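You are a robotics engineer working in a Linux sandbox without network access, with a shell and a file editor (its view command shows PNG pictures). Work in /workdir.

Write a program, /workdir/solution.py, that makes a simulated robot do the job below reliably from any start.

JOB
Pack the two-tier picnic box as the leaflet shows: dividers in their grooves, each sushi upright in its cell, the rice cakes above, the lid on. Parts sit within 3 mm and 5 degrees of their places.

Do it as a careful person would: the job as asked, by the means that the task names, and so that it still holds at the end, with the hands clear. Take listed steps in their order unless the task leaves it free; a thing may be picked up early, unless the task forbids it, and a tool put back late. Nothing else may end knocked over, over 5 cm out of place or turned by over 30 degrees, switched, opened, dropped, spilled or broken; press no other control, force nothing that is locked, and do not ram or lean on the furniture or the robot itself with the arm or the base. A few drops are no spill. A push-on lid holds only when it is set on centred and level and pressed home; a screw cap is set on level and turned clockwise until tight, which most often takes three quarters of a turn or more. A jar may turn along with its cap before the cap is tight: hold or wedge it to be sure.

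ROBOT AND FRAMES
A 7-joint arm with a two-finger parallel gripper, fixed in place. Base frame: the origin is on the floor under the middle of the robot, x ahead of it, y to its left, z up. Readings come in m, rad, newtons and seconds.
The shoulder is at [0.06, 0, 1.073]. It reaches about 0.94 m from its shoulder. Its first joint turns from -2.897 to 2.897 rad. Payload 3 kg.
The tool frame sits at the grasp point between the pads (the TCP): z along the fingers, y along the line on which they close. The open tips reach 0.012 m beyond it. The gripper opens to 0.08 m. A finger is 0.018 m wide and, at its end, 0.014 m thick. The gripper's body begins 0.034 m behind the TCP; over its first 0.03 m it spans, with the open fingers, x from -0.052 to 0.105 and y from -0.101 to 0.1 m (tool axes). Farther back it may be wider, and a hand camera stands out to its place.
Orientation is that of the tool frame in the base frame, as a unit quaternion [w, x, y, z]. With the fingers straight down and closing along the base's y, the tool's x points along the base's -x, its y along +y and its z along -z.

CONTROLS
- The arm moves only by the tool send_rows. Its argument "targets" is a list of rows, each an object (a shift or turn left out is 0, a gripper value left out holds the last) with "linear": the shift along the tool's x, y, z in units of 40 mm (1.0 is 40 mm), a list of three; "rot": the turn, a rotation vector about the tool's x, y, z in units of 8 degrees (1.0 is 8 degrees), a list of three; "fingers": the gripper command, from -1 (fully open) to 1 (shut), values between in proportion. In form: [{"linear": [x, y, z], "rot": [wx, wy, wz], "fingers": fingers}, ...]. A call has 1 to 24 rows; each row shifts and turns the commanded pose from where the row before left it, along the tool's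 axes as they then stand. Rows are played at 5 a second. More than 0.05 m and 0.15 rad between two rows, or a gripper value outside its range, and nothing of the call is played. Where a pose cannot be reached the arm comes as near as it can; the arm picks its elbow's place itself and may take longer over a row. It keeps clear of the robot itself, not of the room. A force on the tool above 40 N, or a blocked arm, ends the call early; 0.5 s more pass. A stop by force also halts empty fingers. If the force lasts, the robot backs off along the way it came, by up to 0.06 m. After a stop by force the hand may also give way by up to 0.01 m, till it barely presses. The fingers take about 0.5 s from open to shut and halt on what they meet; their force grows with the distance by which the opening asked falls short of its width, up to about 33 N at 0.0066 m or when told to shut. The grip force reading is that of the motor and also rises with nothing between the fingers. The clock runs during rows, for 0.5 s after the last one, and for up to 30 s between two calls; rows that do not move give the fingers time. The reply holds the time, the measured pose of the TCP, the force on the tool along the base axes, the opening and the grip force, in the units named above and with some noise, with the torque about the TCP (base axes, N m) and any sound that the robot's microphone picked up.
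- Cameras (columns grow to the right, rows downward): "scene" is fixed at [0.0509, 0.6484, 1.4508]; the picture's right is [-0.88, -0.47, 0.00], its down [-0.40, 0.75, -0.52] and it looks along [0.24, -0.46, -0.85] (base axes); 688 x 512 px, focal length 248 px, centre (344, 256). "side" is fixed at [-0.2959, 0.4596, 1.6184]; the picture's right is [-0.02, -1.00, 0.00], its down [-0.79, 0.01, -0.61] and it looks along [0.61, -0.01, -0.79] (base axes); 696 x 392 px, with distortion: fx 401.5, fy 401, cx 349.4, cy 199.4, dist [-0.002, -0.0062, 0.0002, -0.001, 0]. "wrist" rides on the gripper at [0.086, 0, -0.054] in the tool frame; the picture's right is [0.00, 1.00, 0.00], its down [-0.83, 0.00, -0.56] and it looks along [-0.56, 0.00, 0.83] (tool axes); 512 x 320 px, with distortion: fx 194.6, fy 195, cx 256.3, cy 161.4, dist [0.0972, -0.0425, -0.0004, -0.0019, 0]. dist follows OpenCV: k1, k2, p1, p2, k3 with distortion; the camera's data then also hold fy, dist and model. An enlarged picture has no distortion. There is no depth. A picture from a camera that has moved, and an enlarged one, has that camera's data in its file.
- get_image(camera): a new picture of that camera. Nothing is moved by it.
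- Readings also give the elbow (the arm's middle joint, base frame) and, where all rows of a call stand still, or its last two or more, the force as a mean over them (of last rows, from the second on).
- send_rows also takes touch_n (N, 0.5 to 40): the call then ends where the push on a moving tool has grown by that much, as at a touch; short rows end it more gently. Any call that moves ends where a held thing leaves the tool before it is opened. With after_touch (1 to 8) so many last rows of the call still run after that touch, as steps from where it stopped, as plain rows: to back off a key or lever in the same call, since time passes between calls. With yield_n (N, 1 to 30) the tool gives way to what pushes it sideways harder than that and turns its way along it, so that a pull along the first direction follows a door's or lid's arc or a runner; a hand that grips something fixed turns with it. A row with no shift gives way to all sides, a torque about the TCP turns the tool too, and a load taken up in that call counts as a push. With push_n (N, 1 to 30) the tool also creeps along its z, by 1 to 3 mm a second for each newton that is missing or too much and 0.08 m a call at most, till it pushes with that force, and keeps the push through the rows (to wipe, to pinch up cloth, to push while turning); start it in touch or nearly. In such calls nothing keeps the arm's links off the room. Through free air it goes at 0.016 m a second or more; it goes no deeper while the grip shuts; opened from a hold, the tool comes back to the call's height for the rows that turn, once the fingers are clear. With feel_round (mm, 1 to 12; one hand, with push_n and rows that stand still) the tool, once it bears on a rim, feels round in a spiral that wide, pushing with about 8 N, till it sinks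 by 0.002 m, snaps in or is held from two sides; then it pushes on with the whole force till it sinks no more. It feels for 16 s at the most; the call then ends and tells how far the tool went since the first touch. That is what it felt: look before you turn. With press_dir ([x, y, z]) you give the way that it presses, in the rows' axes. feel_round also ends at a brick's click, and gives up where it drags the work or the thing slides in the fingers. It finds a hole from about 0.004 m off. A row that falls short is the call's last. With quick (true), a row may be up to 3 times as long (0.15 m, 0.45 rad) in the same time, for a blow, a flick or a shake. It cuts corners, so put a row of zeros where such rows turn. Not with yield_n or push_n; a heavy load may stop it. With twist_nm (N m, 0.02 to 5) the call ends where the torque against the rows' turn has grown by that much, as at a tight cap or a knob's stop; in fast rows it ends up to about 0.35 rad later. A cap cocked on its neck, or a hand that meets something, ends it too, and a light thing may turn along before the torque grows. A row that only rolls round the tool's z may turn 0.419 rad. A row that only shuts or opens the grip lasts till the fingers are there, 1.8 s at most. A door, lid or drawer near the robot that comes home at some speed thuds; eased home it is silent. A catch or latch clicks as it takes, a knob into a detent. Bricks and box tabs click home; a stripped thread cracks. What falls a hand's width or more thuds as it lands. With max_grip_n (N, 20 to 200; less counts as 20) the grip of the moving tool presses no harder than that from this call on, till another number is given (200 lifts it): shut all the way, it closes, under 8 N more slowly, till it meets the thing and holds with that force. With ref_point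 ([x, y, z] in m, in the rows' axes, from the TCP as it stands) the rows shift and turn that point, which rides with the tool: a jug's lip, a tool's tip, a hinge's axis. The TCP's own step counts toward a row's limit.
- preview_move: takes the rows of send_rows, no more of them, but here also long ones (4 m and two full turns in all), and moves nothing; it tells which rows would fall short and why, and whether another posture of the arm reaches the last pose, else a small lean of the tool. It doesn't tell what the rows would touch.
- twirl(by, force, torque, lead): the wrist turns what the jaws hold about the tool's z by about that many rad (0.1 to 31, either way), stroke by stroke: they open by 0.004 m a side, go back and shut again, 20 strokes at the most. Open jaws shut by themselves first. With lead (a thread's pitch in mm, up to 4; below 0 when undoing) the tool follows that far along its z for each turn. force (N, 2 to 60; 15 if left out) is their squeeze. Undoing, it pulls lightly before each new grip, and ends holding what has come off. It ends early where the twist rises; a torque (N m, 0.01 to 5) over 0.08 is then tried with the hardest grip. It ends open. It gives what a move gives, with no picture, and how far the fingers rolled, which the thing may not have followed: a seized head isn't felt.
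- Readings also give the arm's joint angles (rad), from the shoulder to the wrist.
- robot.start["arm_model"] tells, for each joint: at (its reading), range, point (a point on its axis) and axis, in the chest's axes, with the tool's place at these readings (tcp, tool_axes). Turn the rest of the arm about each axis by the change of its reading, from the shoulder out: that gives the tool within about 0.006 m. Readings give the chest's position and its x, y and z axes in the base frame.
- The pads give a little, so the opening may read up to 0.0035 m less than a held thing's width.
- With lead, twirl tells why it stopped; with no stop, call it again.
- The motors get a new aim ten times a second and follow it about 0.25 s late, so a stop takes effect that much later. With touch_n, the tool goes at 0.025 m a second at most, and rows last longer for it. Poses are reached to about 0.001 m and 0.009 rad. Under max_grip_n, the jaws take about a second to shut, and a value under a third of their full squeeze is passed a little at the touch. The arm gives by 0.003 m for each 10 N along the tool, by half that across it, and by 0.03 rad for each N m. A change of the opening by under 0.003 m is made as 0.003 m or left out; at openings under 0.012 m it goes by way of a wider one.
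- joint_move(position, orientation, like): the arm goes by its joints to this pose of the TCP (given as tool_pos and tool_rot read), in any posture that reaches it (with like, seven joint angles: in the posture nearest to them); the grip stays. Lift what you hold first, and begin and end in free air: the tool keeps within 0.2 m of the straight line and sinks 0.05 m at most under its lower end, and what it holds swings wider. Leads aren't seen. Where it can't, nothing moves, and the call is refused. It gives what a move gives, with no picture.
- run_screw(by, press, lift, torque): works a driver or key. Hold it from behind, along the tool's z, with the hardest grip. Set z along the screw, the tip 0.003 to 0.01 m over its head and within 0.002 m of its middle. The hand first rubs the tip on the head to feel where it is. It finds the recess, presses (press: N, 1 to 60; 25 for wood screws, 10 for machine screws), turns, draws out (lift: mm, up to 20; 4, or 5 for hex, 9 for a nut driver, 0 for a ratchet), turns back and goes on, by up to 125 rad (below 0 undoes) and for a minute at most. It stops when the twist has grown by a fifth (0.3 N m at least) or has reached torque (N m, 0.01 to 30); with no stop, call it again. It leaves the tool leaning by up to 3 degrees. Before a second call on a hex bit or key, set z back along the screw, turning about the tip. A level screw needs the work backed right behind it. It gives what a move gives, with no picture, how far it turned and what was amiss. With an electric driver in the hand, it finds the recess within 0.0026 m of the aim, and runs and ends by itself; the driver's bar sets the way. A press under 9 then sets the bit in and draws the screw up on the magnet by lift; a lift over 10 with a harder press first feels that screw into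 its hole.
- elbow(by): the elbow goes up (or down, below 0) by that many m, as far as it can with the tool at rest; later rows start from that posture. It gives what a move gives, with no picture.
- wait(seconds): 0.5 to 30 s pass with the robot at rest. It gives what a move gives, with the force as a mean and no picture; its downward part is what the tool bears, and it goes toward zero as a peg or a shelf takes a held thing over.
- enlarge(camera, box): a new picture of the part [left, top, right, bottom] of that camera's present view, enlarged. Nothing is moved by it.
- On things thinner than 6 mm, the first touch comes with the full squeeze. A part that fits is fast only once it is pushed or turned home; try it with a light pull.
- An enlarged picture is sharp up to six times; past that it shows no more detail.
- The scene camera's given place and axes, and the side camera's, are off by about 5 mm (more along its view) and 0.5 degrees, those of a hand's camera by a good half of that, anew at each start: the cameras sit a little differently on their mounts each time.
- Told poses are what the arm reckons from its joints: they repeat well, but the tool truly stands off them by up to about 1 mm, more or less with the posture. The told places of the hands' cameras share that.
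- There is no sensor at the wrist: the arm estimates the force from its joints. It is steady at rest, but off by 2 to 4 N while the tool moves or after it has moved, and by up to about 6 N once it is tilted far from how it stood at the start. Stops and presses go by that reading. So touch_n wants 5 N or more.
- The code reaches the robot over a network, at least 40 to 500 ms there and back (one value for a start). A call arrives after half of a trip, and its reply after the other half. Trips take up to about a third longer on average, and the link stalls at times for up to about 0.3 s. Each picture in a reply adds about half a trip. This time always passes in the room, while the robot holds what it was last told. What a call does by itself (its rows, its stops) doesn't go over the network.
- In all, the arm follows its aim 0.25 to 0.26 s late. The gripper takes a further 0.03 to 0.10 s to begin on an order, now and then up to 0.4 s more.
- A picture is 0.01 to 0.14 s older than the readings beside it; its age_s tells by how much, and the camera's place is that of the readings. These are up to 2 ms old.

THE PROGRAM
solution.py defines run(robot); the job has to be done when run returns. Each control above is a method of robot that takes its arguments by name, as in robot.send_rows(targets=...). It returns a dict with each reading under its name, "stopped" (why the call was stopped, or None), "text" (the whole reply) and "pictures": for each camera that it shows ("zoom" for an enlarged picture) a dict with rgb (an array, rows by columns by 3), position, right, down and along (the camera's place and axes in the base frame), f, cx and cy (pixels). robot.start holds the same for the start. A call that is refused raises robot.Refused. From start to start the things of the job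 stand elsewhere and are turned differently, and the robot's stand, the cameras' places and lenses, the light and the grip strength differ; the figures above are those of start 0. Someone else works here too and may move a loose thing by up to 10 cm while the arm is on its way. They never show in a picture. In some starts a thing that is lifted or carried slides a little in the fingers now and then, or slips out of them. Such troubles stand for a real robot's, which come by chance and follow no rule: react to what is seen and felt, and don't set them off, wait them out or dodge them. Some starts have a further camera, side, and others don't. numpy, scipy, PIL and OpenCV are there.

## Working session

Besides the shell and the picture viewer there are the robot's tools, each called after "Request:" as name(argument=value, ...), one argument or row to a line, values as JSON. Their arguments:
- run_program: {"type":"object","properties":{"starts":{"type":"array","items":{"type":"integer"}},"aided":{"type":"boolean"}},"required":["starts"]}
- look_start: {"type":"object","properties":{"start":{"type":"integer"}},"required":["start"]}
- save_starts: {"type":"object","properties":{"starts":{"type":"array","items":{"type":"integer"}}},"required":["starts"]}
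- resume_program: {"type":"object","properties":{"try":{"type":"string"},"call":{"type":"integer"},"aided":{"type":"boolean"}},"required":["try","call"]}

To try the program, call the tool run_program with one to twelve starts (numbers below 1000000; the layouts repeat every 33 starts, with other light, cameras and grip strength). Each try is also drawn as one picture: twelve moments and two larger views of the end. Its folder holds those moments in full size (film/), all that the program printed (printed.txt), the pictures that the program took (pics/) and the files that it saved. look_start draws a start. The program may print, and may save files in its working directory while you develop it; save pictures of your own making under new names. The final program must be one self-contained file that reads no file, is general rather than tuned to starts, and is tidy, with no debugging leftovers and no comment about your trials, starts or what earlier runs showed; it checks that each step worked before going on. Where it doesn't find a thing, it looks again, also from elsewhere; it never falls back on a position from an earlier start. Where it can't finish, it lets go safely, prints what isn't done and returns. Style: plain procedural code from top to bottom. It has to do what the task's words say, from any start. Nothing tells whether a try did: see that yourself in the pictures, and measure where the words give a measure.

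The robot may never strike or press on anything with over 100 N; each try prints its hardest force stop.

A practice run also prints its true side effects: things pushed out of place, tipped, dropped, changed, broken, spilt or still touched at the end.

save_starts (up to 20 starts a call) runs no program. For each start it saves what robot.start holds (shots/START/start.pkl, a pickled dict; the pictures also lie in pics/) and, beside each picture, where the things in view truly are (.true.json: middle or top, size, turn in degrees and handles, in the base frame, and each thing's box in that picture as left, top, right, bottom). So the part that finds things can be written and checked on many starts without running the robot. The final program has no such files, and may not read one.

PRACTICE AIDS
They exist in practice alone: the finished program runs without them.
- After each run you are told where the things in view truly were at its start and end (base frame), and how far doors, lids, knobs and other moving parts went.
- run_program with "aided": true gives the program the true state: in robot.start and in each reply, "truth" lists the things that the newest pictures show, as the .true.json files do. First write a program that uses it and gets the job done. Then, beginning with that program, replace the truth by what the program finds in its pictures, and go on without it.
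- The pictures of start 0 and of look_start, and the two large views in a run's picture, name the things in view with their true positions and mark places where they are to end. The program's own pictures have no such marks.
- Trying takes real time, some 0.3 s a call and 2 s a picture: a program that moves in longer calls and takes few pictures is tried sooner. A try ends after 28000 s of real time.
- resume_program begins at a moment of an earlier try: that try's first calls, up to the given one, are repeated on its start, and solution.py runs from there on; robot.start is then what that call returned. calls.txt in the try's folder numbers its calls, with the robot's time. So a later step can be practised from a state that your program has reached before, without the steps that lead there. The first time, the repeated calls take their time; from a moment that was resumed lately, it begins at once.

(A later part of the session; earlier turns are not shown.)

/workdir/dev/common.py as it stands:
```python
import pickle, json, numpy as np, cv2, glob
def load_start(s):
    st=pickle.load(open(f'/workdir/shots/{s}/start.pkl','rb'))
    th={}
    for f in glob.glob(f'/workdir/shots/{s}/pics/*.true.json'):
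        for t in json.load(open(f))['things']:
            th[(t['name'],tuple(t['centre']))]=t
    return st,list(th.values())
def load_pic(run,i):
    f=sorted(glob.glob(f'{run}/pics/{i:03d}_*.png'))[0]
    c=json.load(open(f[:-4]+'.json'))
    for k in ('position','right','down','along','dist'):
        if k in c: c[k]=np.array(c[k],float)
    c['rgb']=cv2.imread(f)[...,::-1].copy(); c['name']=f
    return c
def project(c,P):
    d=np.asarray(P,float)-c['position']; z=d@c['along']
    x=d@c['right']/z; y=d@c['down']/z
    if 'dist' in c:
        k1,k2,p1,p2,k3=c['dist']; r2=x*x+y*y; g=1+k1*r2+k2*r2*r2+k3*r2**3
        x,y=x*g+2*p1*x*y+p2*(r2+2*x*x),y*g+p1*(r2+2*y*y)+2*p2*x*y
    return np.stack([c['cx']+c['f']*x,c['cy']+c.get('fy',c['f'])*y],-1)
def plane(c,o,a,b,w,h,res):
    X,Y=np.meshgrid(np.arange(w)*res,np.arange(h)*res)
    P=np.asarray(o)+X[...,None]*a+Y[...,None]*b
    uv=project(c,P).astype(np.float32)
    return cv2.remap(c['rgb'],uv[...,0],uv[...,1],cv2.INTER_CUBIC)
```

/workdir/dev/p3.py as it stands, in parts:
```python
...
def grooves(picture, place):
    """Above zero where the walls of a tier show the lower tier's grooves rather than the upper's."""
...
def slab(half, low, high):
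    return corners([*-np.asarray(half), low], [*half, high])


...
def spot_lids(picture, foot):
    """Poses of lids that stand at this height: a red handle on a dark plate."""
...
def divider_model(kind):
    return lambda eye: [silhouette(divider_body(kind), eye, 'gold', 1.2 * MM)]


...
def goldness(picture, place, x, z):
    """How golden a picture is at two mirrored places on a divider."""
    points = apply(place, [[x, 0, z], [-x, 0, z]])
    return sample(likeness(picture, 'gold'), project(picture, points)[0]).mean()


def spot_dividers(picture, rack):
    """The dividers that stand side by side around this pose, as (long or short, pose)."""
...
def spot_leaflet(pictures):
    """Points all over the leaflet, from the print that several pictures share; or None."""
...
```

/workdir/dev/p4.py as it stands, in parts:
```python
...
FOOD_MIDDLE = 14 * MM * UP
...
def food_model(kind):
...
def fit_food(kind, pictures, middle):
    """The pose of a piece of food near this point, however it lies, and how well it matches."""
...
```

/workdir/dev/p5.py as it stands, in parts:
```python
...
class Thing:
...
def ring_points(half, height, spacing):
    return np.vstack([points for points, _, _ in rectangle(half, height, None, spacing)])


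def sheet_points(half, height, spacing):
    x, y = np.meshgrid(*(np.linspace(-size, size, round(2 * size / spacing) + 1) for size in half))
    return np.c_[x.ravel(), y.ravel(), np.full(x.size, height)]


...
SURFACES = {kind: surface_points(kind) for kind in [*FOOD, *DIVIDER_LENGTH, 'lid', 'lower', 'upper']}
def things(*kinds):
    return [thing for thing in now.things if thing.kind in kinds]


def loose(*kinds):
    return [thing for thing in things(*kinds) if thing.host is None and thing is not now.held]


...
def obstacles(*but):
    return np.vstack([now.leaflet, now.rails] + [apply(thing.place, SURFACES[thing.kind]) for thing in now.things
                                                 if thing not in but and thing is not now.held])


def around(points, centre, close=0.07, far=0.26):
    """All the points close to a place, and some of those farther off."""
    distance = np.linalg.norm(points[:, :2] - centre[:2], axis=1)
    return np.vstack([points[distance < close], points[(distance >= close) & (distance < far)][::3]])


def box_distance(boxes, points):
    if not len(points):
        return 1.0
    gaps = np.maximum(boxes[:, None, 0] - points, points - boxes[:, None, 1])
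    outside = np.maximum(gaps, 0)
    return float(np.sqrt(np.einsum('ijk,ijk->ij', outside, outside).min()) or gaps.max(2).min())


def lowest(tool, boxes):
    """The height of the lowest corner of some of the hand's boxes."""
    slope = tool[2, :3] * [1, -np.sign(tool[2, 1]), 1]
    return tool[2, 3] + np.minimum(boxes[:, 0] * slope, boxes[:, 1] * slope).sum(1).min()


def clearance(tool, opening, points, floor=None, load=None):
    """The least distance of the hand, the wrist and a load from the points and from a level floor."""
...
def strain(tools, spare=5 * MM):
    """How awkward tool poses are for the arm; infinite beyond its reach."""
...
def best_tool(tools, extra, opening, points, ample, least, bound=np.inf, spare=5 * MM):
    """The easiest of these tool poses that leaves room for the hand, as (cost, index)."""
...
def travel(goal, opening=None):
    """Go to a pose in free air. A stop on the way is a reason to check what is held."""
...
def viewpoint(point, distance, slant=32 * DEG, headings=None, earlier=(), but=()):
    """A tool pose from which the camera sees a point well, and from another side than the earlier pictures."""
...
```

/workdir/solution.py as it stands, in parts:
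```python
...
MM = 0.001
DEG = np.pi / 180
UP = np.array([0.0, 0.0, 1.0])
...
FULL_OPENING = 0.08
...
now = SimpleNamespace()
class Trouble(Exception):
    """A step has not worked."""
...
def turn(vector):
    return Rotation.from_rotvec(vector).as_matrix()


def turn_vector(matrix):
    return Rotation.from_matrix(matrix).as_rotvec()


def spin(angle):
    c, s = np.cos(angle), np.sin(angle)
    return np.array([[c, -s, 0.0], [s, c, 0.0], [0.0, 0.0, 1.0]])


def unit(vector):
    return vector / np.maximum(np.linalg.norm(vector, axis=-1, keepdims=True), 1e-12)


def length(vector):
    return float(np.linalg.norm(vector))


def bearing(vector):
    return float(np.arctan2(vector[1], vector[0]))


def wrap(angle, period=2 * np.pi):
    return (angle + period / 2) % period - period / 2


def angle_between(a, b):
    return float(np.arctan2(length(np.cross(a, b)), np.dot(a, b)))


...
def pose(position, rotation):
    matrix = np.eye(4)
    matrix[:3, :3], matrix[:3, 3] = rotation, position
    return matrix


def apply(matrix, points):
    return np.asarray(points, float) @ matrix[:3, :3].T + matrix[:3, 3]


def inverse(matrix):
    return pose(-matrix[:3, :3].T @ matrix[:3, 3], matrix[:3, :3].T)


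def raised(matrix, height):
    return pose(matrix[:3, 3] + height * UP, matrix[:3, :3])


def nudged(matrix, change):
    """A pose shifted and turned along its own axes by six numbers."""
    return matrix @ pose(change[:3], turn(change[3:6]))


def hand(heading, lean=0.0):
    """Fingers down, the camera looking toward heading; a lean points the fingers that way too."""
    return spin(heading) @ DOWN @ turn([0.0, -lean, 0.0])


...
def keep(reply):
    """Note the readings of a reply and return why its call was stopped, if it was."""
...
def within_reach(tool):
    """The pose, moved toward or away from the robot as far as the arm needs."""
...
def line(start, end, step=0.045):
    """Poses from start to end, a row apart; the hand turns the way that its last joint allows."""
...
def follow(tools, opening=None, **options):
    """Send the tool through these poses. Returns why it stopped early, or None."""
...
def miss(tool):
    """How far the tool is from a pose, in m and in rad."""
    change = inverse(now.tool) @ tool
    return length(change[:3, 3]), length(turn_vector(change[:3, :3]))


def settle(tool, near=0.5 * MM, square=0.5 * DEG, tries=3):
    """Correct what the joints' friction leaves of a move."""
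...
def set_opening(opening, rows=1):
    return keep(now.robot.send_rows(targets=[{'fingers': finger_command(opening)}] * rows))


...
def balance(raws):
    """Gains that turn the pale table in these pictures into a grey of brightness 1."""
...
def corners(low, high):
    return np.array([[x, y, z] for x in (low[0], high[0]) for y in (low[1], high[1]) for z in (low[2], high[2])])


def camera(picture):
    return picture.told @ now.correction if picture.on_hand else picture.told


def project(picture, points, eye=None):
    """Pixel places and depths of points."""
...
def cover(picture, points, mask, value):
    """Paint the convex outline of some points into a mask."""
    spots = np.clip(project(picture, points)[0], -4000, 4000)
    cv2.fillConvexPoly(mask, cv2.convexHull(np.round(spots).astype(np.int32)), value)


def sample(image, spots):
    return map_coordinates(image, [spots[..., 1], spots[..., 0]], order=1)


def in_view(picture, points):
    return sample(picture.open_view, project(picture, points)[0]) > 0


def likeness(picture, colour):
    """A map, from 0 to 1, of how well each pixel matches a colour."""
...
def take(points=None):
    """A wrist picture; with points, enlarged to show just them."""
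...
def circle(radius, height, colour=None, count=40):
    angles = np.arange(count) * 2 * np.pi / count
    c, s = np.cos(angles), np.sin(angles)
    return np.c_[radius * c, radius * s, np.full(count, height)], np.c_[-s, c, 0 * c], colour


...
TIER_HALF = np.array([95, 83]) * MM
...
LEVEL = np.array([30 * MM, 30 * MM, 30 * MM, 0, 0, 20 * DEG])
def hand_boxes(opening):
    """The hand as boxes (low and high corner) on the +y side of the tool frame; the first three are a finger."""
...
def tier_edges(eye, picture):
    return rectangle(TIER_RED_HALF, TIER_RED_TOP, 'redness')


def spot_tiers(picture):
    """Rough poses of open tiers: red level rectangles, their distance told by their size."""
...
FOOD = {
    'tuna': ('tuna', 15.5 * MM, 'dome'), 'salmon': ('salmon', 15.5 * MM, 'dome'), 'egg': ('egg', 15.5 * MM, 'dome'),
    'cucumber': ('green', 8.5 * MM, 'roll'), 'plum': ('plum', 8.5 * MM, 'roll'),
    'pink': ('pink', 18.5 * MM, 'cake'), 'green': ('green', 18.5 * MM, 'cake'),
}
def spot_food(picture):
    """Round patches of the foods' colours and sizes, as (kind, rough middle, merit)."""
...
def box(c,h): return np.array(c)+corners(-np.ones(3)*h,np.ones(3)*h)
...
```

```bash
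cd /workdir && cat dev/p5.py dev/off.py dev/cap2.py
```

```text
# ---------------------------------------------------------------- what stands where, and the room between

@dataclass(eq=False)
class Thing:
    kind: str
    place: np.ndarray
    host: object = None     # the tier in or on which it has been set


def ring_points(half, height, spacing):
    return np.vstack([points for points, _, _ in rectangle(half, height, None, spacing)])


def sheet_points(half, height, spacing):
    x, y = np.meshgrid(*(np.linspace(-size, size, round(2 * size / spacing) + 1) for size in half))
    return np.c_[x.ravel(), y.ravel(), np.full(x.size, height)]


def surface_points(kind):
    """Points on those parts of a thing that the hand could run into."""
    if kind in FOOD:
        return BODIES[FOOD[kind][2]]
    if kind in DIVIDER_LENGTH:
        return np.vstack([ring_points([DIVIDER_LENGTH[kind] / 2, DIVIDER_THICKNESS / 2], height, spacing)
                          for height, spacing in ((DIVIDER_HEIGHT, 1.5 * MM), (12 * MM, 4 * MM), (0, 20 * MM))])
    if kind == 'lid':
        return np.vstack([sheet_points(TIER_HALF, LID_TOP, 7 * MM), sheet_points(HANDLE_HALF, HANDLE_TOP, 3 * MM),
                          ring_points(TIER_HALF, LID_TOP, 2 * MM), ring_points(TIER_HALF, 0, 20 * MM)])
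    ribs = [(0, TIER_INNER_HALF[1] - 3 * MM)] if kind == 'upper' else [
        (SHORT_GROOVE, TIER_INNER_HALF[1] - 3 * MM), (TIER_INNER_HALF[0] - 3 * MM, LONG_GROOVE)]
    return np.vstack([ring_points(TIER_INNER_HALF, TIER_HEIGHT, MM), ring_points(TIER_HALF, TIER_HEIGHT, 2 * MM),
                      ring_points(TIER_INNER_HALF, 32 * MM, 4 * MM), sheet_points(TIER_INNER_HALF, TIER_FLOOR, 12 * MM)]
                     + [ring_points(TIER_HALF, height * MM, 5 * MM) for height in (0, 17, 34)]
                     + [sheet_points([4 * MM, 4 * MM], RIB_TOP, 4 * MM) + [x * a, y * b, 0]
                        for (x, y), a, b in product(ribs, (1, -1), (1, -1))])


SURFACES = {kind: surface_points(kind) for kind in [*FOOD, *DIVIDER_LENGTH, 'lid', 'lower', 'upper']}


def things(*kinds):
    return [thing for thing in now.things if thing.kind in kinds]


def loose(*kinds):
    return [thing for thing in things(*kinds) if thing.host is None and thing is not now.held]


def relocate(thing, place):
    """Note a thing's new pose; what has been set in it goes along."""
    for guest in now.things:
        if guest.host is thing:
            relocate(guest, place @ inverse(thing.place) @ guest.place)
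    thing.place = place


def obstacles(*but):
    return np.vstack([now.leaflet, now.rails] + [apply(thing.place, SURFACES[thing.kind]) for thing in now.things
                                                 if thing not in but and thing is not now.held])


def around(points, centre, close=0.07, far=0.26):
    """All the points close to a place, and some of those farther off."""
    distance = np.linalg.norm(points[:, :2] - centre[:2], axis=1)
    return np.vstack([points[distance < close], points[(distance >= close) & (distance < far)][::3]])


def box_distance(boxes, points):
    if not len(points):
        return 1.0
    gaps = np.maximum(boxes[:, None, 0] - points, points - boxes[:, None, 1])
    outside = np.maximum(gaps, 0)
    return float(np.sqrt(np.einsum('ijk,ijk->ij', outside, outside).min()) or gaps.max(2).min())


def lowest(tool, boxes):
    """The height of the lowest corner of some of the hand's boxes."""
    slope = tool[2, :3] * [1, -np.sign(tool[2, 1]), 1]
    return tool[2, 3] + np.minimum(boxes[:, 0] * slope, boxes[:, 1] * slope).sum(1).min()


def clearance(tool, opening, points, floor=None, load=None):
    """The least distance of the hand, the wrist and a load from the points and from a level floor."""
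    floor = now.table if floor is None else floor
    boxes, local, wrist = hand_boxes(opening), apply(inverse(tool), points), wrist_state(tool)[2]
    local[:, 1] = np.abs(local[:, 1])
    room = min(box_distance(boxes, local[local[:, 2] < 0.04]), lowest(tool, boxes) - floor,
               min(np.linalg.norm(points - wrist, axis=1).min(initial=1), wrist[2] - floor) - WRIST_RADIUS)
    if load is not None:
        place, surface = tool @ inverse(now.grip), SURFACES[load.kind]
        extent = np.array([surface.min(0), surface.max(0)])
        room = min(room, box_distance(extent[None], apply(inverse(place), points)),
                   apply(place, corners(*extent))[:, 2].min() - floor)
    return room


def strain(tools, spare=5 * MM):
    """How awkward tool poses are for the arm; infinite beyond its reach."""
    distance, twist, _ = wrist_state(tools)
    lean = np.arccos(np.clip(-tools[..., 2, 2], -1, 1))
    end_stop = np.minimum(twist - TWIST_MIN, TWIST_MAX - twist)
    cost = ((lean / (30 * DEG)) ** 2 + np.maximum(0, 1 - (WRIST_FAR - distance) / 0.03) ** 2
            + np.maximum(0, 1 - end_stop / (20 * DEG)) + 0.08 * np.abs(twist - wrist_state(now.tool)[1]))
    possible = (distance > WRIST_NEAR) & (distance < WRIST_FAR - spare) & (end_stop > spare * 10) & (lean < 56 * DEG)
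    return np.where(possible, cost, np.inf)


def best_tool(tools, extra, opening, points, ample, least, bound=np.inf, spare=5 * MM):
    """The easiest of these tool poses that leaves room for the hand, as (cost, index)."""
    costs, best = strain(tools, spare) + extra, (bound, None)
    for index in np.argsort(costs):
        if costs[index] >= best[0]:
            break
        room = clearance(tools[index], opening, points)
        cost = costs[index] + 3 * max(0, (ample - room) / (ample - least)) ** 2
        if room >= least and cost < best[0]:
            best = cost, index
    return best if best[1] is not None else (np.inf, None)


# ---------------------------------------------------------------- travelling and looking

def lifted(tool, height, pull=0.0):
    """The pose at another height, drawn toward the robot by pull."""
    toward = unit((now.shoulder - tool[:3, 3]) * [1, 1, 0])
    return within_reach(pose(tool[:3, 3] + (height - tool[2, 3]) * UP + pull * toward, tool[:3, :3]))


def route(goal, opening):
    """Stations of the lowest way up, across and down that keeps clear of everything."""
    points, start = obstacles(), now.tool

    def free(a, b, margin, floor=None):
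        return all(clearance(tool, opening, around(points, tool[:3, 3], far=0.32), floor, now.held) > margin
                   for tool in map(within_reach, line(a, b, 0.015)))

    ends = [min(clearance(tool, opening, points, None, now.held), 8 * MM) - 1.5 * MM for tool in (start, goal)]
    far = length((goal - start)[:2, 3]) > 0.03
    for rise, pull in product((0, 0.015, 0.03, 0.05, 0.08, 0.12, 0.17, 0.24), (0, 0.1)):
        height = max(start[2, 3], goal[2, 3]) + rise
        over = [lifted(start, height), lifted(start, height, pull), lifted(goal, height, pull), lifted(goal, height)]
        if (all(free(a, b, 12 * MM, now.table + 0.045 * far) for a, b in zip(over, over[1:]))
                and free(start, over[0], ends[0]) and free(over[3], goal, ends[1])):
            return [start, *over, goal]
    raise Trouble('there is no free way for the hand')


def travel(goal, opening=None):
    """Go to a pose in free air. A stop on the way is a reason to check what is held."""
    for _ in range(4):
        if abs(now.joints[2]) > 1.0:
            keep(now.robot.elbow(by=0.2))
        stations = route(goal, max(now.opening, opening or 0))
        step = 0.028 if now.held is not None else 0.045
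        path = [within_reach(tool) for a, b in zip(stations, stations[1:])
                if np.abs(a - b).max() > MM for tool in line(a, b, step)]
        stopped = follow(path or [goal], opening)
        distance, angle = miss(within_reach(goal))
        if stopped and now.held is not None:
            check_grip()
        if not stopped and distance < 6 * MM and angle < 3 * DEG:
            return
    raise Trouble('the arm does not get to its pose')


def viewpoint(point, distance, slant=32 * DEG, headings=None, earlier=(), but=()):
    """A tool pose from which the camera sees a point well, and from another side than the earlier pictures."""
    options, points = [], around(obstacles(*but), point, far=0.4)
    headings = np.arange(0, 360, 15) * DEG if headings is None else headings
    for heading, farther in product(headings, (1, 1.3, 1.7)):
        way = np.sin(slant) * spin(heading)[:, 0] - np.cos(slant) * UP
        tool = within_reach(pose(point - farther * distance * way - hand(heading) @ now.mount[:3, 3], hand(heading)))
        eye = tool @ now.mount
        sight = unit(point - eye[:3, 3])
        stray = angle_between(sight, way)
        alike = sum(max(0, 1 - angle_between(sight, point - camera(other)[:3, 3]) / (65 * DEG)) for other in earlier)
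        if stray < 24 * DEG:
            cost = strain(lifted(tool, tool[2, 3], 0.03), 0) + 2 * stray + farther + 4 * alike
            options.append((cost, tool, sight))
    best, whole = (np.inf, None), around(obstacles(), point, far=0.4)
    for cost, tool, sight in sorted(options, key=lambda option: option[0]):
        if cost < best[0] and clearance(tool, FULL_OPENING, whole, None, now.held) > 15 * MM:
            ahead = (point - points) @ sight
            aside = np.linalg.norm(np.cross(points - point, sight), axis=1)[ahead > 8 * MM]
            cost += 3 * max(0, 1 - aside.min(initial=1) / (18 * MM))
            best = min(best, (cost, tool), key=lambda option: option[0])
    if best[1] is None:
        raise Trouble('the camera cannot get a view')
    return best[1]


def close_up(thing, margin=8 * MM):
    """An enlarged picture of the place where a thing is thought to be."""
    if thing.kind in FOOD:
        middle = apply(thing.place, FOOD_MIDDLE)
        across = turn(shortest_turn(UP, middle - apply(now.tool, now.mount[:3, 3])))
        return take(middle + circle(24 * MM + margin, 0)[0] @ across.T)
    surface = SURFACES[thing.kind]
    return take(apply(thing.place, corners(surface.min(0) - margin, surface.max(0) + margin)))
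# offline loader: from off import *
import glob as _g, pickle, sys, time
exec(compile(''.join(open(f).read() for f in sorted(_g.glob('/workdir/dev/p[0-9].py'))),'sol','exec'))
from common import load_start, load_pic
np.set_printoptions(precision=4,suppress=True,linewidth=170)
now.correction=np.eye(4)
def load_cap(run):
    d=pickle.load(open(f'/workdir/runs/{run}/cap.pkl','rb')); now.correction=np.eye(4)
    now.gains=balance([d['log'][0]['pic']]); P=[]
    for l in d['log']:
        now.tool=l['tool']; now.opening=l['opening']; p=develop(l['pic'],now.gains,True); p.tag=l['tag']; P.append(p)
    return P,d['start']['truth'],d
def show(p,k=1):
    im=np.clip(p.rgb[...,::-1]*150,0,255).astype(np.uint8); im[p.open_view==0]//=2
    return cv2.resize(im,None,fx=k,fy=k,interpolation=cv2.INTER_CUBIC)
def draw(im,p,model,place,k=1,col=(255,255,0)):
    for pts,_,c in model(apply(inverse(place),camera(p)[:3,3])):
        if len(pts):
            for u in project(p,apply(place,pts))[0]:
                if abs(u).max()<3000: cv2.circle(im,tuple(np.round(((u+.5)*k-.5)*16).astype(int)),12,col,-1,cv2.LINE_AA,4)
    return im
def sheet(ims,cols,name='/workdir/tmp/m.png'):
    H=max(i.shape[0] for i in ims); W=max(i.shape[1] for i in ims); ims=[np.pad(i,((0,H-i.shape[0]),(0,W-i.shape[1]),(0,0))) for i in ims]
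    while len(ims)%cols: ims.append(ims[0]*0)
    cv2.imwrite(name,np.vstack([np.hstack(ims[i:i+cols]) for i in range(0,len(ims),cols)]))
def ps(T): return f"{np.round(T[:3,3]*1000,1)} yaw {np.degrees(bearing(T[:3,0])):.1f} tilt {np.degrees(angle_between(T[:3,2],UP)):.1f}"

def calib(P,th):
    C=[p for p in P if p.tag=='cal']; F=[p for p in P if p.tag=='fing' and p.opening>.05]
    for p in F: p.open_view[:]=1
    T=pose(np.array(th[0]['centre'])-0.025*UP,spin(th[0]['yaw']*DEG)); now.table=0.74
    return fit(C,tier_edges,T,LEVEL,np.array([8,5,3,2,1,1])*MM,F)
RUNS=[r[14:] for r in sorted(_g.glob('/workdir/runs/008*'))]
CAM=np.array([0.086,0,-0.054]); ALONG=np.array([-0.56,0,0.828])
def aim(pt,dist,heading,lean=0):
    R=hand(heading,lean); return within_reach(pose(np.array(pt)-R@ALONG*dist-R@CAM, R))
LOG=[]
def go(T,opening=None):
    s=follow([within_reach(t) for t in line(now.tool,T)],opening)
    if s: print('go',s)
_dev=develop
def develop(raw,g,h):
    p=_dev(raw,g,h); p.raw=raw; return p
def shot(tag,pts=None,**k):
    p=take(pts); LOG.append(dict(tag=tag,pic=p.raw,tool=now.tool.copy(),opening=now.opening,**k)); return p
def box(c,h): return np.array(c)+corners(-np.ones(3)*h,np.ones(3)*h)
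def run(robot):
    import pickle
    now.robot=robot; keep(robot.start); now.shoulder=np.array(robot.start['chest position'])+robot.start['arm_model']['point'][0]
    now.correction=np.eye(4); raw=robot.start['pictures']['wrist']; now.gains=balance([raw]); now.lens=develop(raw,now.gains,True); now.mount=inverse(now.tool)@now.lens.told; now.table=0.74
    T=robot.start['truth']; F=lambda n:[t for t in T if n in t['name']]
    lo=np.array(F('lower')[0]['centre']); up=np.array(F('upper')[0]['centre']); pl=F('plain')[0]; a=pl['yaw']*DEG
    u,v=spin(a).T[:2]; o=np.array(pl['centre'])+0.233*v; o[2]=0.74
    mid=(lo+up)/2; h=bearing(mid-now.shoulder); p=mid-0.17*spin(h)[:,0]; p[2]=1.04
    go(pose(p,hand(h)),0.08); shot('first'); now.gains=balance([LOG[0]['pic']])
    h=bearing(lo-now.shoulder); rim=apply(pose(lo,spin(F('lower')[0]['yaw']*DEG)),corners([-.105,-.095,.025],[.105,.095,.025]))
    for dh,lean,dist in((-70,0,.25),(0,10,.22),(80,-10,.25),(165,-15,.25)):
        go(aim(lo+0.02*UP,dist,h+dh*DEG,lean*DEG)); shot('cal',rim)
    food=[]
    for du,op in((0.25,0.0),(-0.05,0.08),(-0.35,0.0)):
        go(within_reach(pose(o+du*u-0.21*v+0.30*UP,hand(a+90*DEG))),op)
        for f in spot_food(shot('survey')):
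            if all(length(f[1]-g[1])>0.03 for g in food): food.append(f)
        shot('fing',apply(now.tool,corners([-.012,-op/2-.016,-.009],[.012,op/2+.016,.014])))
    for t in T:
        if 'tuna' in t['name'] and all(length(t['centre']-g[1])>0.03 for g in food): food.append(('tuna',np.array(t['centre']),1))
    tilted=[np.array(t['centre']) for t in T if t['tilt']>5]
    food.sort(key=lambda f:-any(length(f[1]-c)<0.025 for c in tilted)); seen=set(); todo=[]
    for f in food:
        if f[0] not in seen and length((f[1]-now.shoulder)[:2])<0.8: seen.add(f[0]); todo.append(f)
    todo.sort(key=lambda f:bearing(f[1]),reverse=True)
    for k,c,_ in todo:
        for dh in(-35,35):
            go(within_reach(pose([c[0],c[1],0.865],hand(bearing(c-now.shoulder)+dh*DEG))),0.05); shot('food',box(c,0.027),kind=k,at=c)
    li=np.array(F('lid')[0]['centre']); go(aim(li,0.25,bearing(li-now.shoulder)),0.08); shot('lid',li+corners([-.12,-.12,0],[.12,.12,0]))
    shot('fing',apply(now.tool,corners([-.012,-.056,-.009],[.012,.056,.014])))
    rk=o-0.177*v+0.02*UP; go(within_reach(pose(rk+0.06*v+0.15*UP,hand(a+90*DEG)))); shot('rack',rk+corners([-.09,-.09,0],[.09,.09,0]))
    c=o-0.149*v+0.02*UP; go(within_reach(pose(c+0.085*UP,hand(a+180*DEG))),0.014); shot('div',c+np.array([-.1*u-.03*v,.1*u+.03*v,-.1*u+.03*v,.1*u-.03*v]))
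    pickle.dump(dict(log=LOG,start=robot.start),open('cap.pkl','wb'))
```

View /workdir/start0/pics/000_side.png

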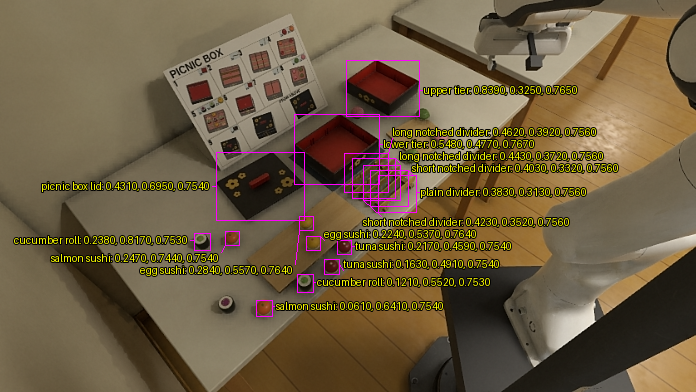

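```bash
cd /workdir && cat dev/common.py dev/mont.py tmp/t6.py tmp/t10.py; python3 - <<'E'
import json,glob
d=json.load(open(sorted(glob.glob('shots/0/pics/*.true.json'))[0]))
print(type(d)); 
for t in (d if isinstance(d,list) else d['things']): print({k:v for k,v in t.items() if k!='box'})
E
ls runs/008_start33 runs/008_start33/film | head -40
```

```text
import pickle, json, numpy as np, cv2, glob
def load_start(s):
    st=pickle.load(open(f'/workdir/shots/{s}/start.pkl','rb'))
    th={}
    for f in glob.glob(f'/workdir/shots/{s}/pics/*.true.json'):
        for t in json.load(open(f))['things']:
            th[(t['name'],tuple(t['centre']))]=t
    return st,list(th.values())
def load_pic(run,i):
    f=sorted(glob.glob(f'{run}/pics/{i:03d}_*.png'))[0]
    c=json.load(open(f[:-4]+'.json'))
    for k in ('position','right','down','along','dist'):
        if k in c: c[k]=np.array(c[k],float)
    c['rgb']=cv2.imread(f)[...,::-1].copy(); c['name']=f
    return c
def project(c,P):
    d=np.asarray(P,float)-c['position']; z=d@c['along']
    x=d@c['right']/z; y=d@c['down']/z
    if 'dist' in c:
        k1,k2,p1,p2,k3=c['dist']; r2=x*x+y*y; g=1+k1*r2+k2*r2*r2+k3*r2**3
        x,y=x*g+2*p1*x*y+p2*(r2+2*x*x),y*g+p1*(r2+2*y*y)+2*p2*x*y
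    return np.stack([c['cx']+c['f']*x,c['cy']+c.get('fy',c['f'])*y],-1)
def plane(c,o,a,b,w,h,res):
    X,Y=np.meshgrid(np.arange(w)*res,np.arange(h)*res)
    P=np.asarray(o)+X[...,None]*a+Y[...,None]*b
    uv=project(c,P).astype(np.float32)
    return cv2.remap(c['rgb'],uv[...,0],uv[...,1],cv2.INTER_CUBIC)
import sys, cv2, numpy as np, glob
# mont.py out cols run idx...
out,cols,run=sys.argv[1],int(sys.argv[2]),sys.argv[3]
sc=1.0
ims=[]
for a in sys.argv[4:]:
    if a.startswith('x'): sc=float(a[1:]); continue
    if '-' in a: lo,hi=a.split('-'); ids=range(int(lo),int(hi)+1)
    else: ids=[int(a)]
    for i in ids:
        fs=sorted(glob.glob(f'{run}/pics/{i:03d}_*.png'))
        if not fs: continue
        im=cv2.imread(fs[0]); im=cv2.resize(im,None,fx=sc,fy=sc,interpolation=cv2.INTER_CUBIC if sc>1 else cv2.INTER_AREA)
        cv2.putText(im,str(i),(4,16),0,0.55,(0,255,255),1); ims.append(im)
H=max(i.shape[0] for i in ims); W=max(i.shape[1] for i in ims)
rows=-(-len(ims)//cols); M=np.zeros((rows*H,cols*W,3),np.uint8)
for k,im in enumerate(ims): M[k//cols*H:k//cols*H+im.shape[0],k%cols*W:k%cols*W+im.shape[1]]=im
cv2.imwrite(out,M)
import sys; sys.path.insert(0,'dev')
from off import *
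ims=[]; import collections; COL=collections.defaultdict(list); keepf=[]
FREE=np.array([20*MM]*3+[40*DEG]*2+[0])
for r in RUNS:
    P,th,d=load_cap(r); T,sh=calib(P,th); print(r,np.round((T[:3,3]+0.025*UP-th[0]['centre'])*1e3,1),round(sh,2),end=' ')
    idx=[i for i,p in enumerate(P) if p.tag=='food'][::2]
    for i in idx:
        k=d['log'][i]['kind']; c=d['log'][i]['at']; m=food_model(k)
        T,sh=fit(P[i:i+2],m,pose([c[0],c[1],0.745],np.eye(3)),FREE,np.array([10,8,5,3,2,1,1])*MM)
        mid=apply(T,[0,0,.014]); t=min(th,key=lambda t:length(mid-t['centre'])); e=(mid-t['centre'])*1e3
        print(f"{k[:3]} {sh:.2f} z{T[2,3]*1e3-740:.1f} t{angle_between(T[:3,2],UP)/DEG:.0f}"+(f"/{t['tilt']} e{length(e[:2]):.1f}" if length(e)<15 else ''),end=' | ')
        keepf.append((r,i,k,T,sh,now.correction))
        if r[-2:] in('39','49','48'):
            ims.append(draw(show(P[i+1]),P[i+1],m,T)[50:270,146:366])
    print()
#pickle.dump(keepf,open('tmp/foodfits.pkl','wb'))
import sys; sys.path.insert(0,'dev')
from off import *
ims=[]
def err(T,t,h): 
    e=(apply(T,[0,0,h])-t['centre'])*1e3; return f"({e[0]:.1f},{e[1]:.1f},{e[2]:.1f},{wrap(bearing(T[:3,0])/DEG-t['yaw'],180):.1f})"
for r in RUNS:
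    P,th,d=load_cap(r); calib(P,th); S=[p for p in P if p.tag in('first','survey')]; G=lambda t:[p for p in P if p.tag==t][0]
    t0=time.time(); print(r[-2:],'lid',[err(T,th[2],.014) for p in S+[G('lid')] for T in spot_lids(p,.74)],f'{time.time()-t0:.1f}s')
    t0=time.time(); R=[spot_rack(p) for p in S]; print('   rack',[(round(x[0]),err(x[1],th[5],.012)) if x else None for x in R],f'{time.time()-t0:.1f}s')
    t0=time.time(); Dv=spot_dividers(G('rack'),max([x for x in R if x],key=lambda x:x[0])[1]); o=[]
    for k,T,n in Dv:
        t=min(th,key=lambda t:length(T[:3,3]-t['centre'])); o.append(f"{k[0]}/{t['name'][0]}{n:.1f}"+err(T,t,.012))
    print('   div',*o,f'{time.time()-t0:.1f}s')
    t0=time.time(); L=spot_leaflet(S+[p for p in P if p.tag=='cal'])
    if L is None: print('   NO LEAFLET')
    else:
        a=th[7]['yaw']*DEG; O=pose(np.array(th[7]['centre'])+.233*spin(a)[:,1],spin(a)); O[2,3]=.74; l=apply(inverse(O),L); n=np.linalg.svd(l-l.mean(0),full_matrices=False)[2][2]; b=l[l[:,2]<1e-3]
        print('   leaf',b[0][:2],b[-1][:2],'slope',round(np.degrees(np.arccos(abs(n[2]))),1),f'{time.time()-t0:.1f}s')
    if len(ims)<8:
        p=G('rack'); im=show(p)
        for k,T,n in Dv: draw(im,p,divider_model(k),T)
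        ims.append(im); p=G('lid'); im=show(p)
        for T in spot_lids(p,.74): draw(im,p,lid_edges,T)
        ims.append(im); p=S[2]; im=show(p)
        if L is not None: draw(im,p,lambda e:[(L[::3],0,0)],np.eye(4))
        ims.append(im); ims.append(show(G('div')))
sheet(ims,4)
<class 'dict'>
{'name': 'lower tier', 'centre': [0.548, 0.477, 0.767], 'size': [0.19, 0.166, 0.05], 'yaw': -45.0, 'tilt': 0, 'foot_top_z': [0.742, 0.792]}
{'name': 'upper tier', 'centre': [0.839, 0.325, 0.765], 'size': [0.19, 0.166, 0.05], 'yaw': -132.0, 'tilt': 0, 'foot_top_z': [0.74, 0.79]}
{'name': 'picnic box lid', 'centre': [0.431, 0.695, 0.754], 'size': [0.19, 0.166, 0.028], 'yaw': -51.0, 'tilt': 0, 'foot_top_z': [0.74, 0.768]}
{'name': 'long notched divider', 'centre': [0.462, 0.392, 0.756], 'size': [0.179, 0.004, 0.024], 'yaw': -45.0, 'tilt': 0, 'foot_top_z': [0.744, 0.768]}
{'name': 'long notched divider', 'centre': [0.443, 0.372, 0.756], 'size': [0.179, 0.004, 0.024], 'yaw': -45.0, 'tilt': 0, 'foot_top_z': [0.744, 0.768]}
{'name': 'short notched divider', 'centre': [0.423, 0.352, 0.756], 'size': [0.155, 0.004, 0.024], 'yaw': -45.0, 'tilt': 0, 'foot_top_z': [0.744, 0.768]}
{'name': 'short notched divider', 'centre': [0.403, 0.332, 0.756], 'size': [0.155, 0.004, 0.024], 'yaw': -45.0, 'tilt': 0, 'foot_top_z': [0.744, 0.768]}
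{'name': 'plain divider', 'centre': [0.383, 0.313, 0.756], 'size': [0.155, 0.004, 0.024], 'yaw': -45.0, 'tilt': 0, 'foot_top_z': [0.744, 0.768]}
{'name': 'salmon sushi', 'centre': [0.247, 0.744, 0.754], 'size': [0.034, 0.034, 0.028], 'yaw': 139.0, 'tilt': 0, 'foot_top_z': [0.74, 0.768]}
{'name': 'salmon sushi', 'centre': [0.061, 0.641, 0.754], 'size': [0.034, 0.034, 0.028], 'yaw': 1.0, 'tilt': 0, 'foot_top_z': [0.74, 0.768]}
{'name': 'tuna sushi', 'centre': [0.163, 0.491, 0.754], 'size': [0.034, 0.034, 0.028], 'yaw': -77.0, 'tilt': 0, 'foot_top_z': [0.74, 0.768]}
{'name': 'tuna sushi', 'centre': [0.217, 0.459, 0.754], 'size': [0.034, 0.034, 0.028], 'yaw': -59.0, 'tilt': 0, 'foot_top_z': [0.74, 0.768]}
{'name': 'egg sushi', 'centre': [0.224, 0.537, 0.764], 'size': [0.034, 0.034, 0.028], 'yaw': -61.0, 'tilt': 0, 'foot_top_z': [0.75, 0.778]}
{'name': 'egg sushi', 'centre': [0.284, 0.557, 0.764], 'size': [0.034, 0.034, 0.028], 'yaw': 5.0, 'tilt': 0, 'foot_top_z': [0.75, 0.778]}
{'name': 'cucumber roll', 'centre': [0.238, 0.817, 0.753], 'size': [0.034, 0.034, 0.027], 'yaw': -75.0, 'tilt': 0, 'foot_top_z': [0.74, 0.767]}
{'name': 'cucumber roll', 'centre': [0.121, 0.552, 0.753], 'size': [0.034, 0.034, 0.027], 'yaw': -130.0, 'tilt': 0, 'foot_top_z': [0.74, 0.767]}
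runs/008_start33:
calls.txt
cap.pkl
film
film.png
pics
printed.txt
solution.py

runs/008_start33/film:
00_0s.png
01_5s.png
02_12s.png
03_29s.png
04_36s.png
05_43s.png
06_49s.png
07_56s.png
08_62s.png
09_76s.png
10_84s.png
11_88s.png
```

```bash
cd /workdir && python3 - <<'E'
import re
s=open('dev/p5.py').read()
old=s[s.index('def relocate'):s.index('def obstacles')]
new='''def base(thing):
    return thing if thing.host is None else base(thing.host)


def stack(thing):
    """A thing and all that moves with it."""
    return [other for other in now.things if base(other) is base(thing)]


def relocate(thing, place):
    change = place @ inverse(thing.place)
    for other in stack(thing):
        other.place = change @ other.place


def extent(kind, margin=0.0):
    return np.array([SURFACES[kind].min(0) - margin, SURFACES[kind].max(0) + margin])


def centre(thing):
    return apply(thing.place, extent(thing.kind).mean(0))


def tilt(place):
    return angle_between(place[:3, 2], UP)


def carried():
    """The pose of the held thing."""
    return now.tool @ inverse(now.grip)


'''
s=s.replace(old,new)
s=s.replace('''        place, surface = tool @ inverse(now.grip), SURFACES[load.kind]
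        extent = np.array([surface.min(0), surface.max(0)])
        room = min(room, box_distance(extent[None], apply(inverse(place), points)),
                   apply(place, corners(*extent))[:, 2].min() - floor)
''','''        place, box = tool @ inverse(now.grip), extent(load.kind)
        room = min(room, box_distance(box[None], apply(inverse(place), points)),
                   apply(place, corners(*box))[:, 2].min() - floor)
''')
s=s[:s.index('def close_up')]+'''def hull(kind, margin):
    """Points whose convex outline takes in a thing of this kind."""
    if kind in FOOD:
        return FOOD_MIDDLE + (SURFACES[kind] - FOOD_MIDDLE) * (1 + margin / (15 * MM))
    return corners(*extent(kind, margin))


def look(thing=None, margin=10 * MM):
    """A picture past what is held; with a thing, enlarged to where it is thought to be."""
    picture = take(None if thing is None else apply(thing.place, hull(thing.kind, margin)))
    if now.held is not None:
        cover(picture, apply(carried(), hull(now.held.kind, 3 * MM)), picture.open_view, 0)
    return picture
'''
open('dev/p5.py','w').write(s)
E
cat > dev/p6.py <<'E'


# ---------------------------------------------------------------- finding things

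STOCK = {'lower': 1, 'upper': 1, 'lid': 1, 'tuna': 2, 'salmon': 2, 'egg': 2, 'cucumber': 2, 'plum': 1,
         'pink': 2, 'green': 2}
TIERS = ('lower', 'upper')
FLAT = np.array([20 * MM, 20 * MM, 0, 0, 0, 10 * DEG])
FREE = np.array([20 * MM] * 3 + [10 * DEG] * 3)
COARSE, FINE = np.array([20, 12, 6, 3, 1.5]) * MM, np.array([6, 3, 1.5, 1]) * MM
OVERVIEW_HEIGHT = 0.31


def model(kind):
    if kind in FOOD:
        return food_model(kind)
    if kind in DIVIDER_LENGTH:
        return divider_model(kind)
    return lid_edges if kind == 'lid' else tier_edges


def facing(place, way):
    """Of the two poses that a half turn makes alike, the one whose y axis points more this way."""
    return place if place[:3, 1] @ way >= 0 else place @ pose([0, 0, 0], spin(np.pi))


def in_tier(point):
    return any(np.all(np.abs(apply(inverse(tier.place), point)[:2]) < TIER_HALF) for tier in things(*TIERS))


def notice_box(picture):
    """Note the tiers and the lid in a wide picture: new ones, and those that have been moved."""
    for kinds, places in ((TIERS, spot_tiers(picture)), (('lid',), spot_lids(picture, now.table))):
        for place in places:
            known = [thing for thing in things(*kinds) if thing is not now.held]
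            nearest = min(known, key=lambda thing: length((thing.place - place)[:3, 3]), default=None)
            distance = np.inf if nearest is None else length((nearest.place - place)[:3, 3])
            if distance > 0.13 and len(things(*kinds)) < len(kinds):
                now.things.append(Thing(kinds[-1], place))
            elif distance > 15 * MM and nearest is not None:
                place[2, 3] = nearest.place[2, 3]
                place, share = fit([picture], model(nearest.kind), place, FLAT, COARSE)
                if share > 0.7:
                    relocate(nearest, facing(place, nearest.place[:3, 1]))


def notice_food(picture):
    """Note the food in a wide picture. Returns the pieces that it shows."""
    eye, shown = camera(picture)[:3, 3], []
    for kind, middle, _ in spot_food(picture):
        sight = unit(middle - eye)
        same = [thing for thing in things(kind) if length(np.cross(centre(thing) - eye, sight)) < 22 * MM]
        if not same and not in_tier(middle):
            same = [Thing(kind, pose([*middle[:2], now.table], np.eye(3)))]
            now.things += same
        shown += same
    for kind in FOOD:
        missed = [thing for thing in loose(kind) if thing not in shown and in_view(picture, [centre(thing)])[0]]
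        missed.sort(key=lambda thing: length(centre(thing) - eye))
        for thing in missed[:max(0, len(things(kind)) - STOCK[kind])]:
            now.things.remove(thing)
    return shown


def notice(picture):
    notice_box(picture)
    return notice_food(picture)


def overviews():
    """Tool poses high over the table, on arcs round the robot."""
    for radius, way in ((0.53, 1), (0.36, -1), (0.66, 1)):
        for offset in np.array([-56, -28, 0, 28, 56]) * way * DEG:
            heading = now.table_bearing + offset
            position = now.shoulder + radius * spin(heading)[:, 0]
            yield within_reach(pose([*position[:2], now.table + OVERVIEW_HEIGHT], hand(heading)))


def look_round(found):
    """Look over the table till found() holds."""
    for tool in overviews():
        if found():
            return
        travel(tool, None if now.held else FULL_OPENING)
        now.views.append(look())
        notice(now.views[-1])


def views_of(thing, distance, count=2):
    """Enlarged pictures of a thing from different sides."""
    pictures = []
    for _ in range(count):
        travel(viewpoint(centre(thing), distance, earlier=pictures, but=stack(thing)))
        pictures.append(look(thing))
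    return pictures


def begin(robot):
    """Find where the table is, from the tiers in the first pictures."""
    now.robot = robot
    keep(robot.start)
    now.shoulder = np.array(robot.start['chest position']) + robot.start['arm_model']['point'][0]
    now.correction, now.things, now.views, now.held = np.eye(4), [], [], None
    now.leaflet = now.rails = np.zeros((0, 3))
    raws = robot.start['pictures']
    now.gains = balance([raws['wrist']])
    now.lens = develop(raws['wrist'], now.gains, True)
    now.mount = inverse(now.tool) @ now.lens.told
    tiers = [place for name, raw in raws.items() for place in spot_tiers(develop(raw, balance([raw]), name == 'wrist'))]
    for heading in np.array([0, 30, 60, 90, 60, 30, 0, -30, -60, -90]) * DEG:
        if not tiers:
            position = now.shoulder + 0.45 * spin(heading)[:, 0]
            follow(line(now.tool, pose([*position[:2], robot.start['tool_pos'][2]], hand(heading))))
            tiers = spot_tiers(take())
    if not tiers:
        raise Trouble('no tier is to be seen')
    middle = np.median([place[:3, 3] for place in tiers], 0)
    now.table, now.table_bearing = middle[2], bearing(middle - now.shoulder)


def calibrate(tier):
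    """Fit the camera's seat on the hand to views of a tier and of the finger pads."""
    pads = take(apply(now.tool, corners(*np.array([[-12, -56, -9], [12, 56, 14]]) * MM)))
    pads.open_view[:] = 1
    pictures = views_of(tier, 0.25, 4)
    place, share = fit(pictures, tier_edges, tier.place, LEVEL, np.r_[COARSE, MM], [pads])
    if share < 0.6:
        now.correction = np.eye(4)
        raise Trouble('the views of a tier do not agree')
    tier.place = place
    return pictures


def survey():
    """Find everything on the table, and tell the tiers apart."""
    now.things, now.views = [], []
    travel(list(overviews())[2], FULL_OPENING)
    now.gains = balance([now.robot.get_image(camera='wrist')['pictures']['wrist']])
    look_round(lambda: len(now.views) >= 5 and len(things(*TIERS)) == 2 and spot_leaflet(now.views) is not None)
    if len(things(*TIERS)) < 2:
        raise Trouble('a tier is missing')
    leaflet = spot_leaflet(now.views)
    now.leaflet = now.leaflet if leaflet is None else leaflet
    near, far = sorted(things(*TIERS), key=lambda tier: length(centre(tier) - now.shoulder))
    pictures = {near: calibrate(near), far: views_of(far, 0.25)}
    far.place, share = fit(pictures[far], tier_edges, far.place, LEVEL, COARSE)
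    if share < 0.6:
        raise Trouble('the views of a tier do not agree')
    lower = max(pictures, key=lambda tier: np.mean([grooves(picture, tier.place) for picture in pictures[tier]]))
    lower.kind, lower.place = 'lower', facing(lower.place, centre(lower) - now.shoulder)
    now.table, now.things = min(near.place[2, 3], far.place[2, 3]), [near, far]
    for picture in now.views:
        notice(picture)
    look_round(lambda: all(len(things(kind)) >= count for kind, count in STOCK.items()))
    find_dividers()


def find_dividers():
    """Look at the rack from above for its dividers, and from the side for their notches."""
    racks = [rack for rack in map(spot_rack, now.views[-15:]) if rack]
    if not racks:
        raise Trouble('the rack is not to be seen')
    rack = max(racks, key=lambda rack: rack[0])[1]
    across, pictures = bearing(rack[:3, 1]) + np.array([0, np.pi]), []
    for slant in (18 * DEG, 38 * DEG):
        travel(viewpoint(rack[:3, 3] + 20 * MM * UP, 0.24, slant, across, but=things(*DIVIDER_LENGTH)), FULL_OPENING)
        pictures.append(take(apply(rack, slab([0.11, 0.1], 0, 25 * MM))))
    now.things = [thing for thing in now.things if thing not in loose(*DIVIDER_LENGTH)]
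    for kind, place in spot_dividers(pictures[0], rack):
        if not in_tier(place[:3, 3]):
            notches = goldness(pictures[1], place, 16 * MM, 3 * MM) - goldness(pictures[1], place, LONG_GROOVE, 3 * MM)
            now.things.append(Thing('plain' if kind == 'short' and notches < 0.4 else kind, place))
    if loose(*DIVIDER_LENGTH):
        offsets = [apply(inverse(rack), thing.place[:3, 3]) for thing in loose(*DIVIDER_LENGTH)]
        rail = sheet_points([9 * MM, np.ptp(offsets, 0)[1] / 2 + 16 * MM], 12 * MM, 4 * MM) + np.mean(offsets, 0)
        now.rails = apply(rack, np.vstack([rail + [side * 56 * MM, 0, 0] for side in (1, -1)]))


def search(picture, thing):
    """Look for a rigid thing all round its last place. Returns whether it is there."""
    others = [other for other in things(*TIERS) if other not in stack(thing)]
    rim, tries = ring_points(TIER_HALF, extent(thing.kind)[1, 2], 10 * MM), []
    for x, y, angle in product(*[np.arange(-105, 106, 35) * MM] * 2, np.array([0, -20, 20]) * DEG):
        place, share = fit([picture], model(thing.kind), nudged(thing.place, [x, y, 0, 0, 0, angle]), FLAT, COARSE[:4])
        if share > 0.6 and all(length((other.place - place)[:2, 3]) > 0.1 for other in others):
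            tries.append((share * in_view(picture, apply(place, rim)).mean(), place))
    merit, place = max(tries, key=lambda result: result[0], default=(0, None))
    if merit > 0.3:
        relocate(thing, facing(place, thing.place[:3, 1]))
    return merit > 0.3


def examine_food(thing):
    """Measure a piece of food from two sides. Returns the pictures."""
    travel(viewpoint(centre(thing), 0.16, but=[thing]), FULL_OPENING)
    wide = look()
    notice(wide)
    sights = [middle for kind, middle, _ in spot_food(wide) if kind == thing.kind]
    middle = min(sights, key=lambda middle: length(middle - centre(thing)), default=centre(thing))
    if thing not in now.things:
        raise Trouble(f'the {thing.kind} piece is not where it was')
    if length((middle - centre(thing))[:2]) < 25 * MM:
        thing.place[:2, 3] += (middle - centre(thing))[:2]
    pictures = [look(thing, 14 * MM)]
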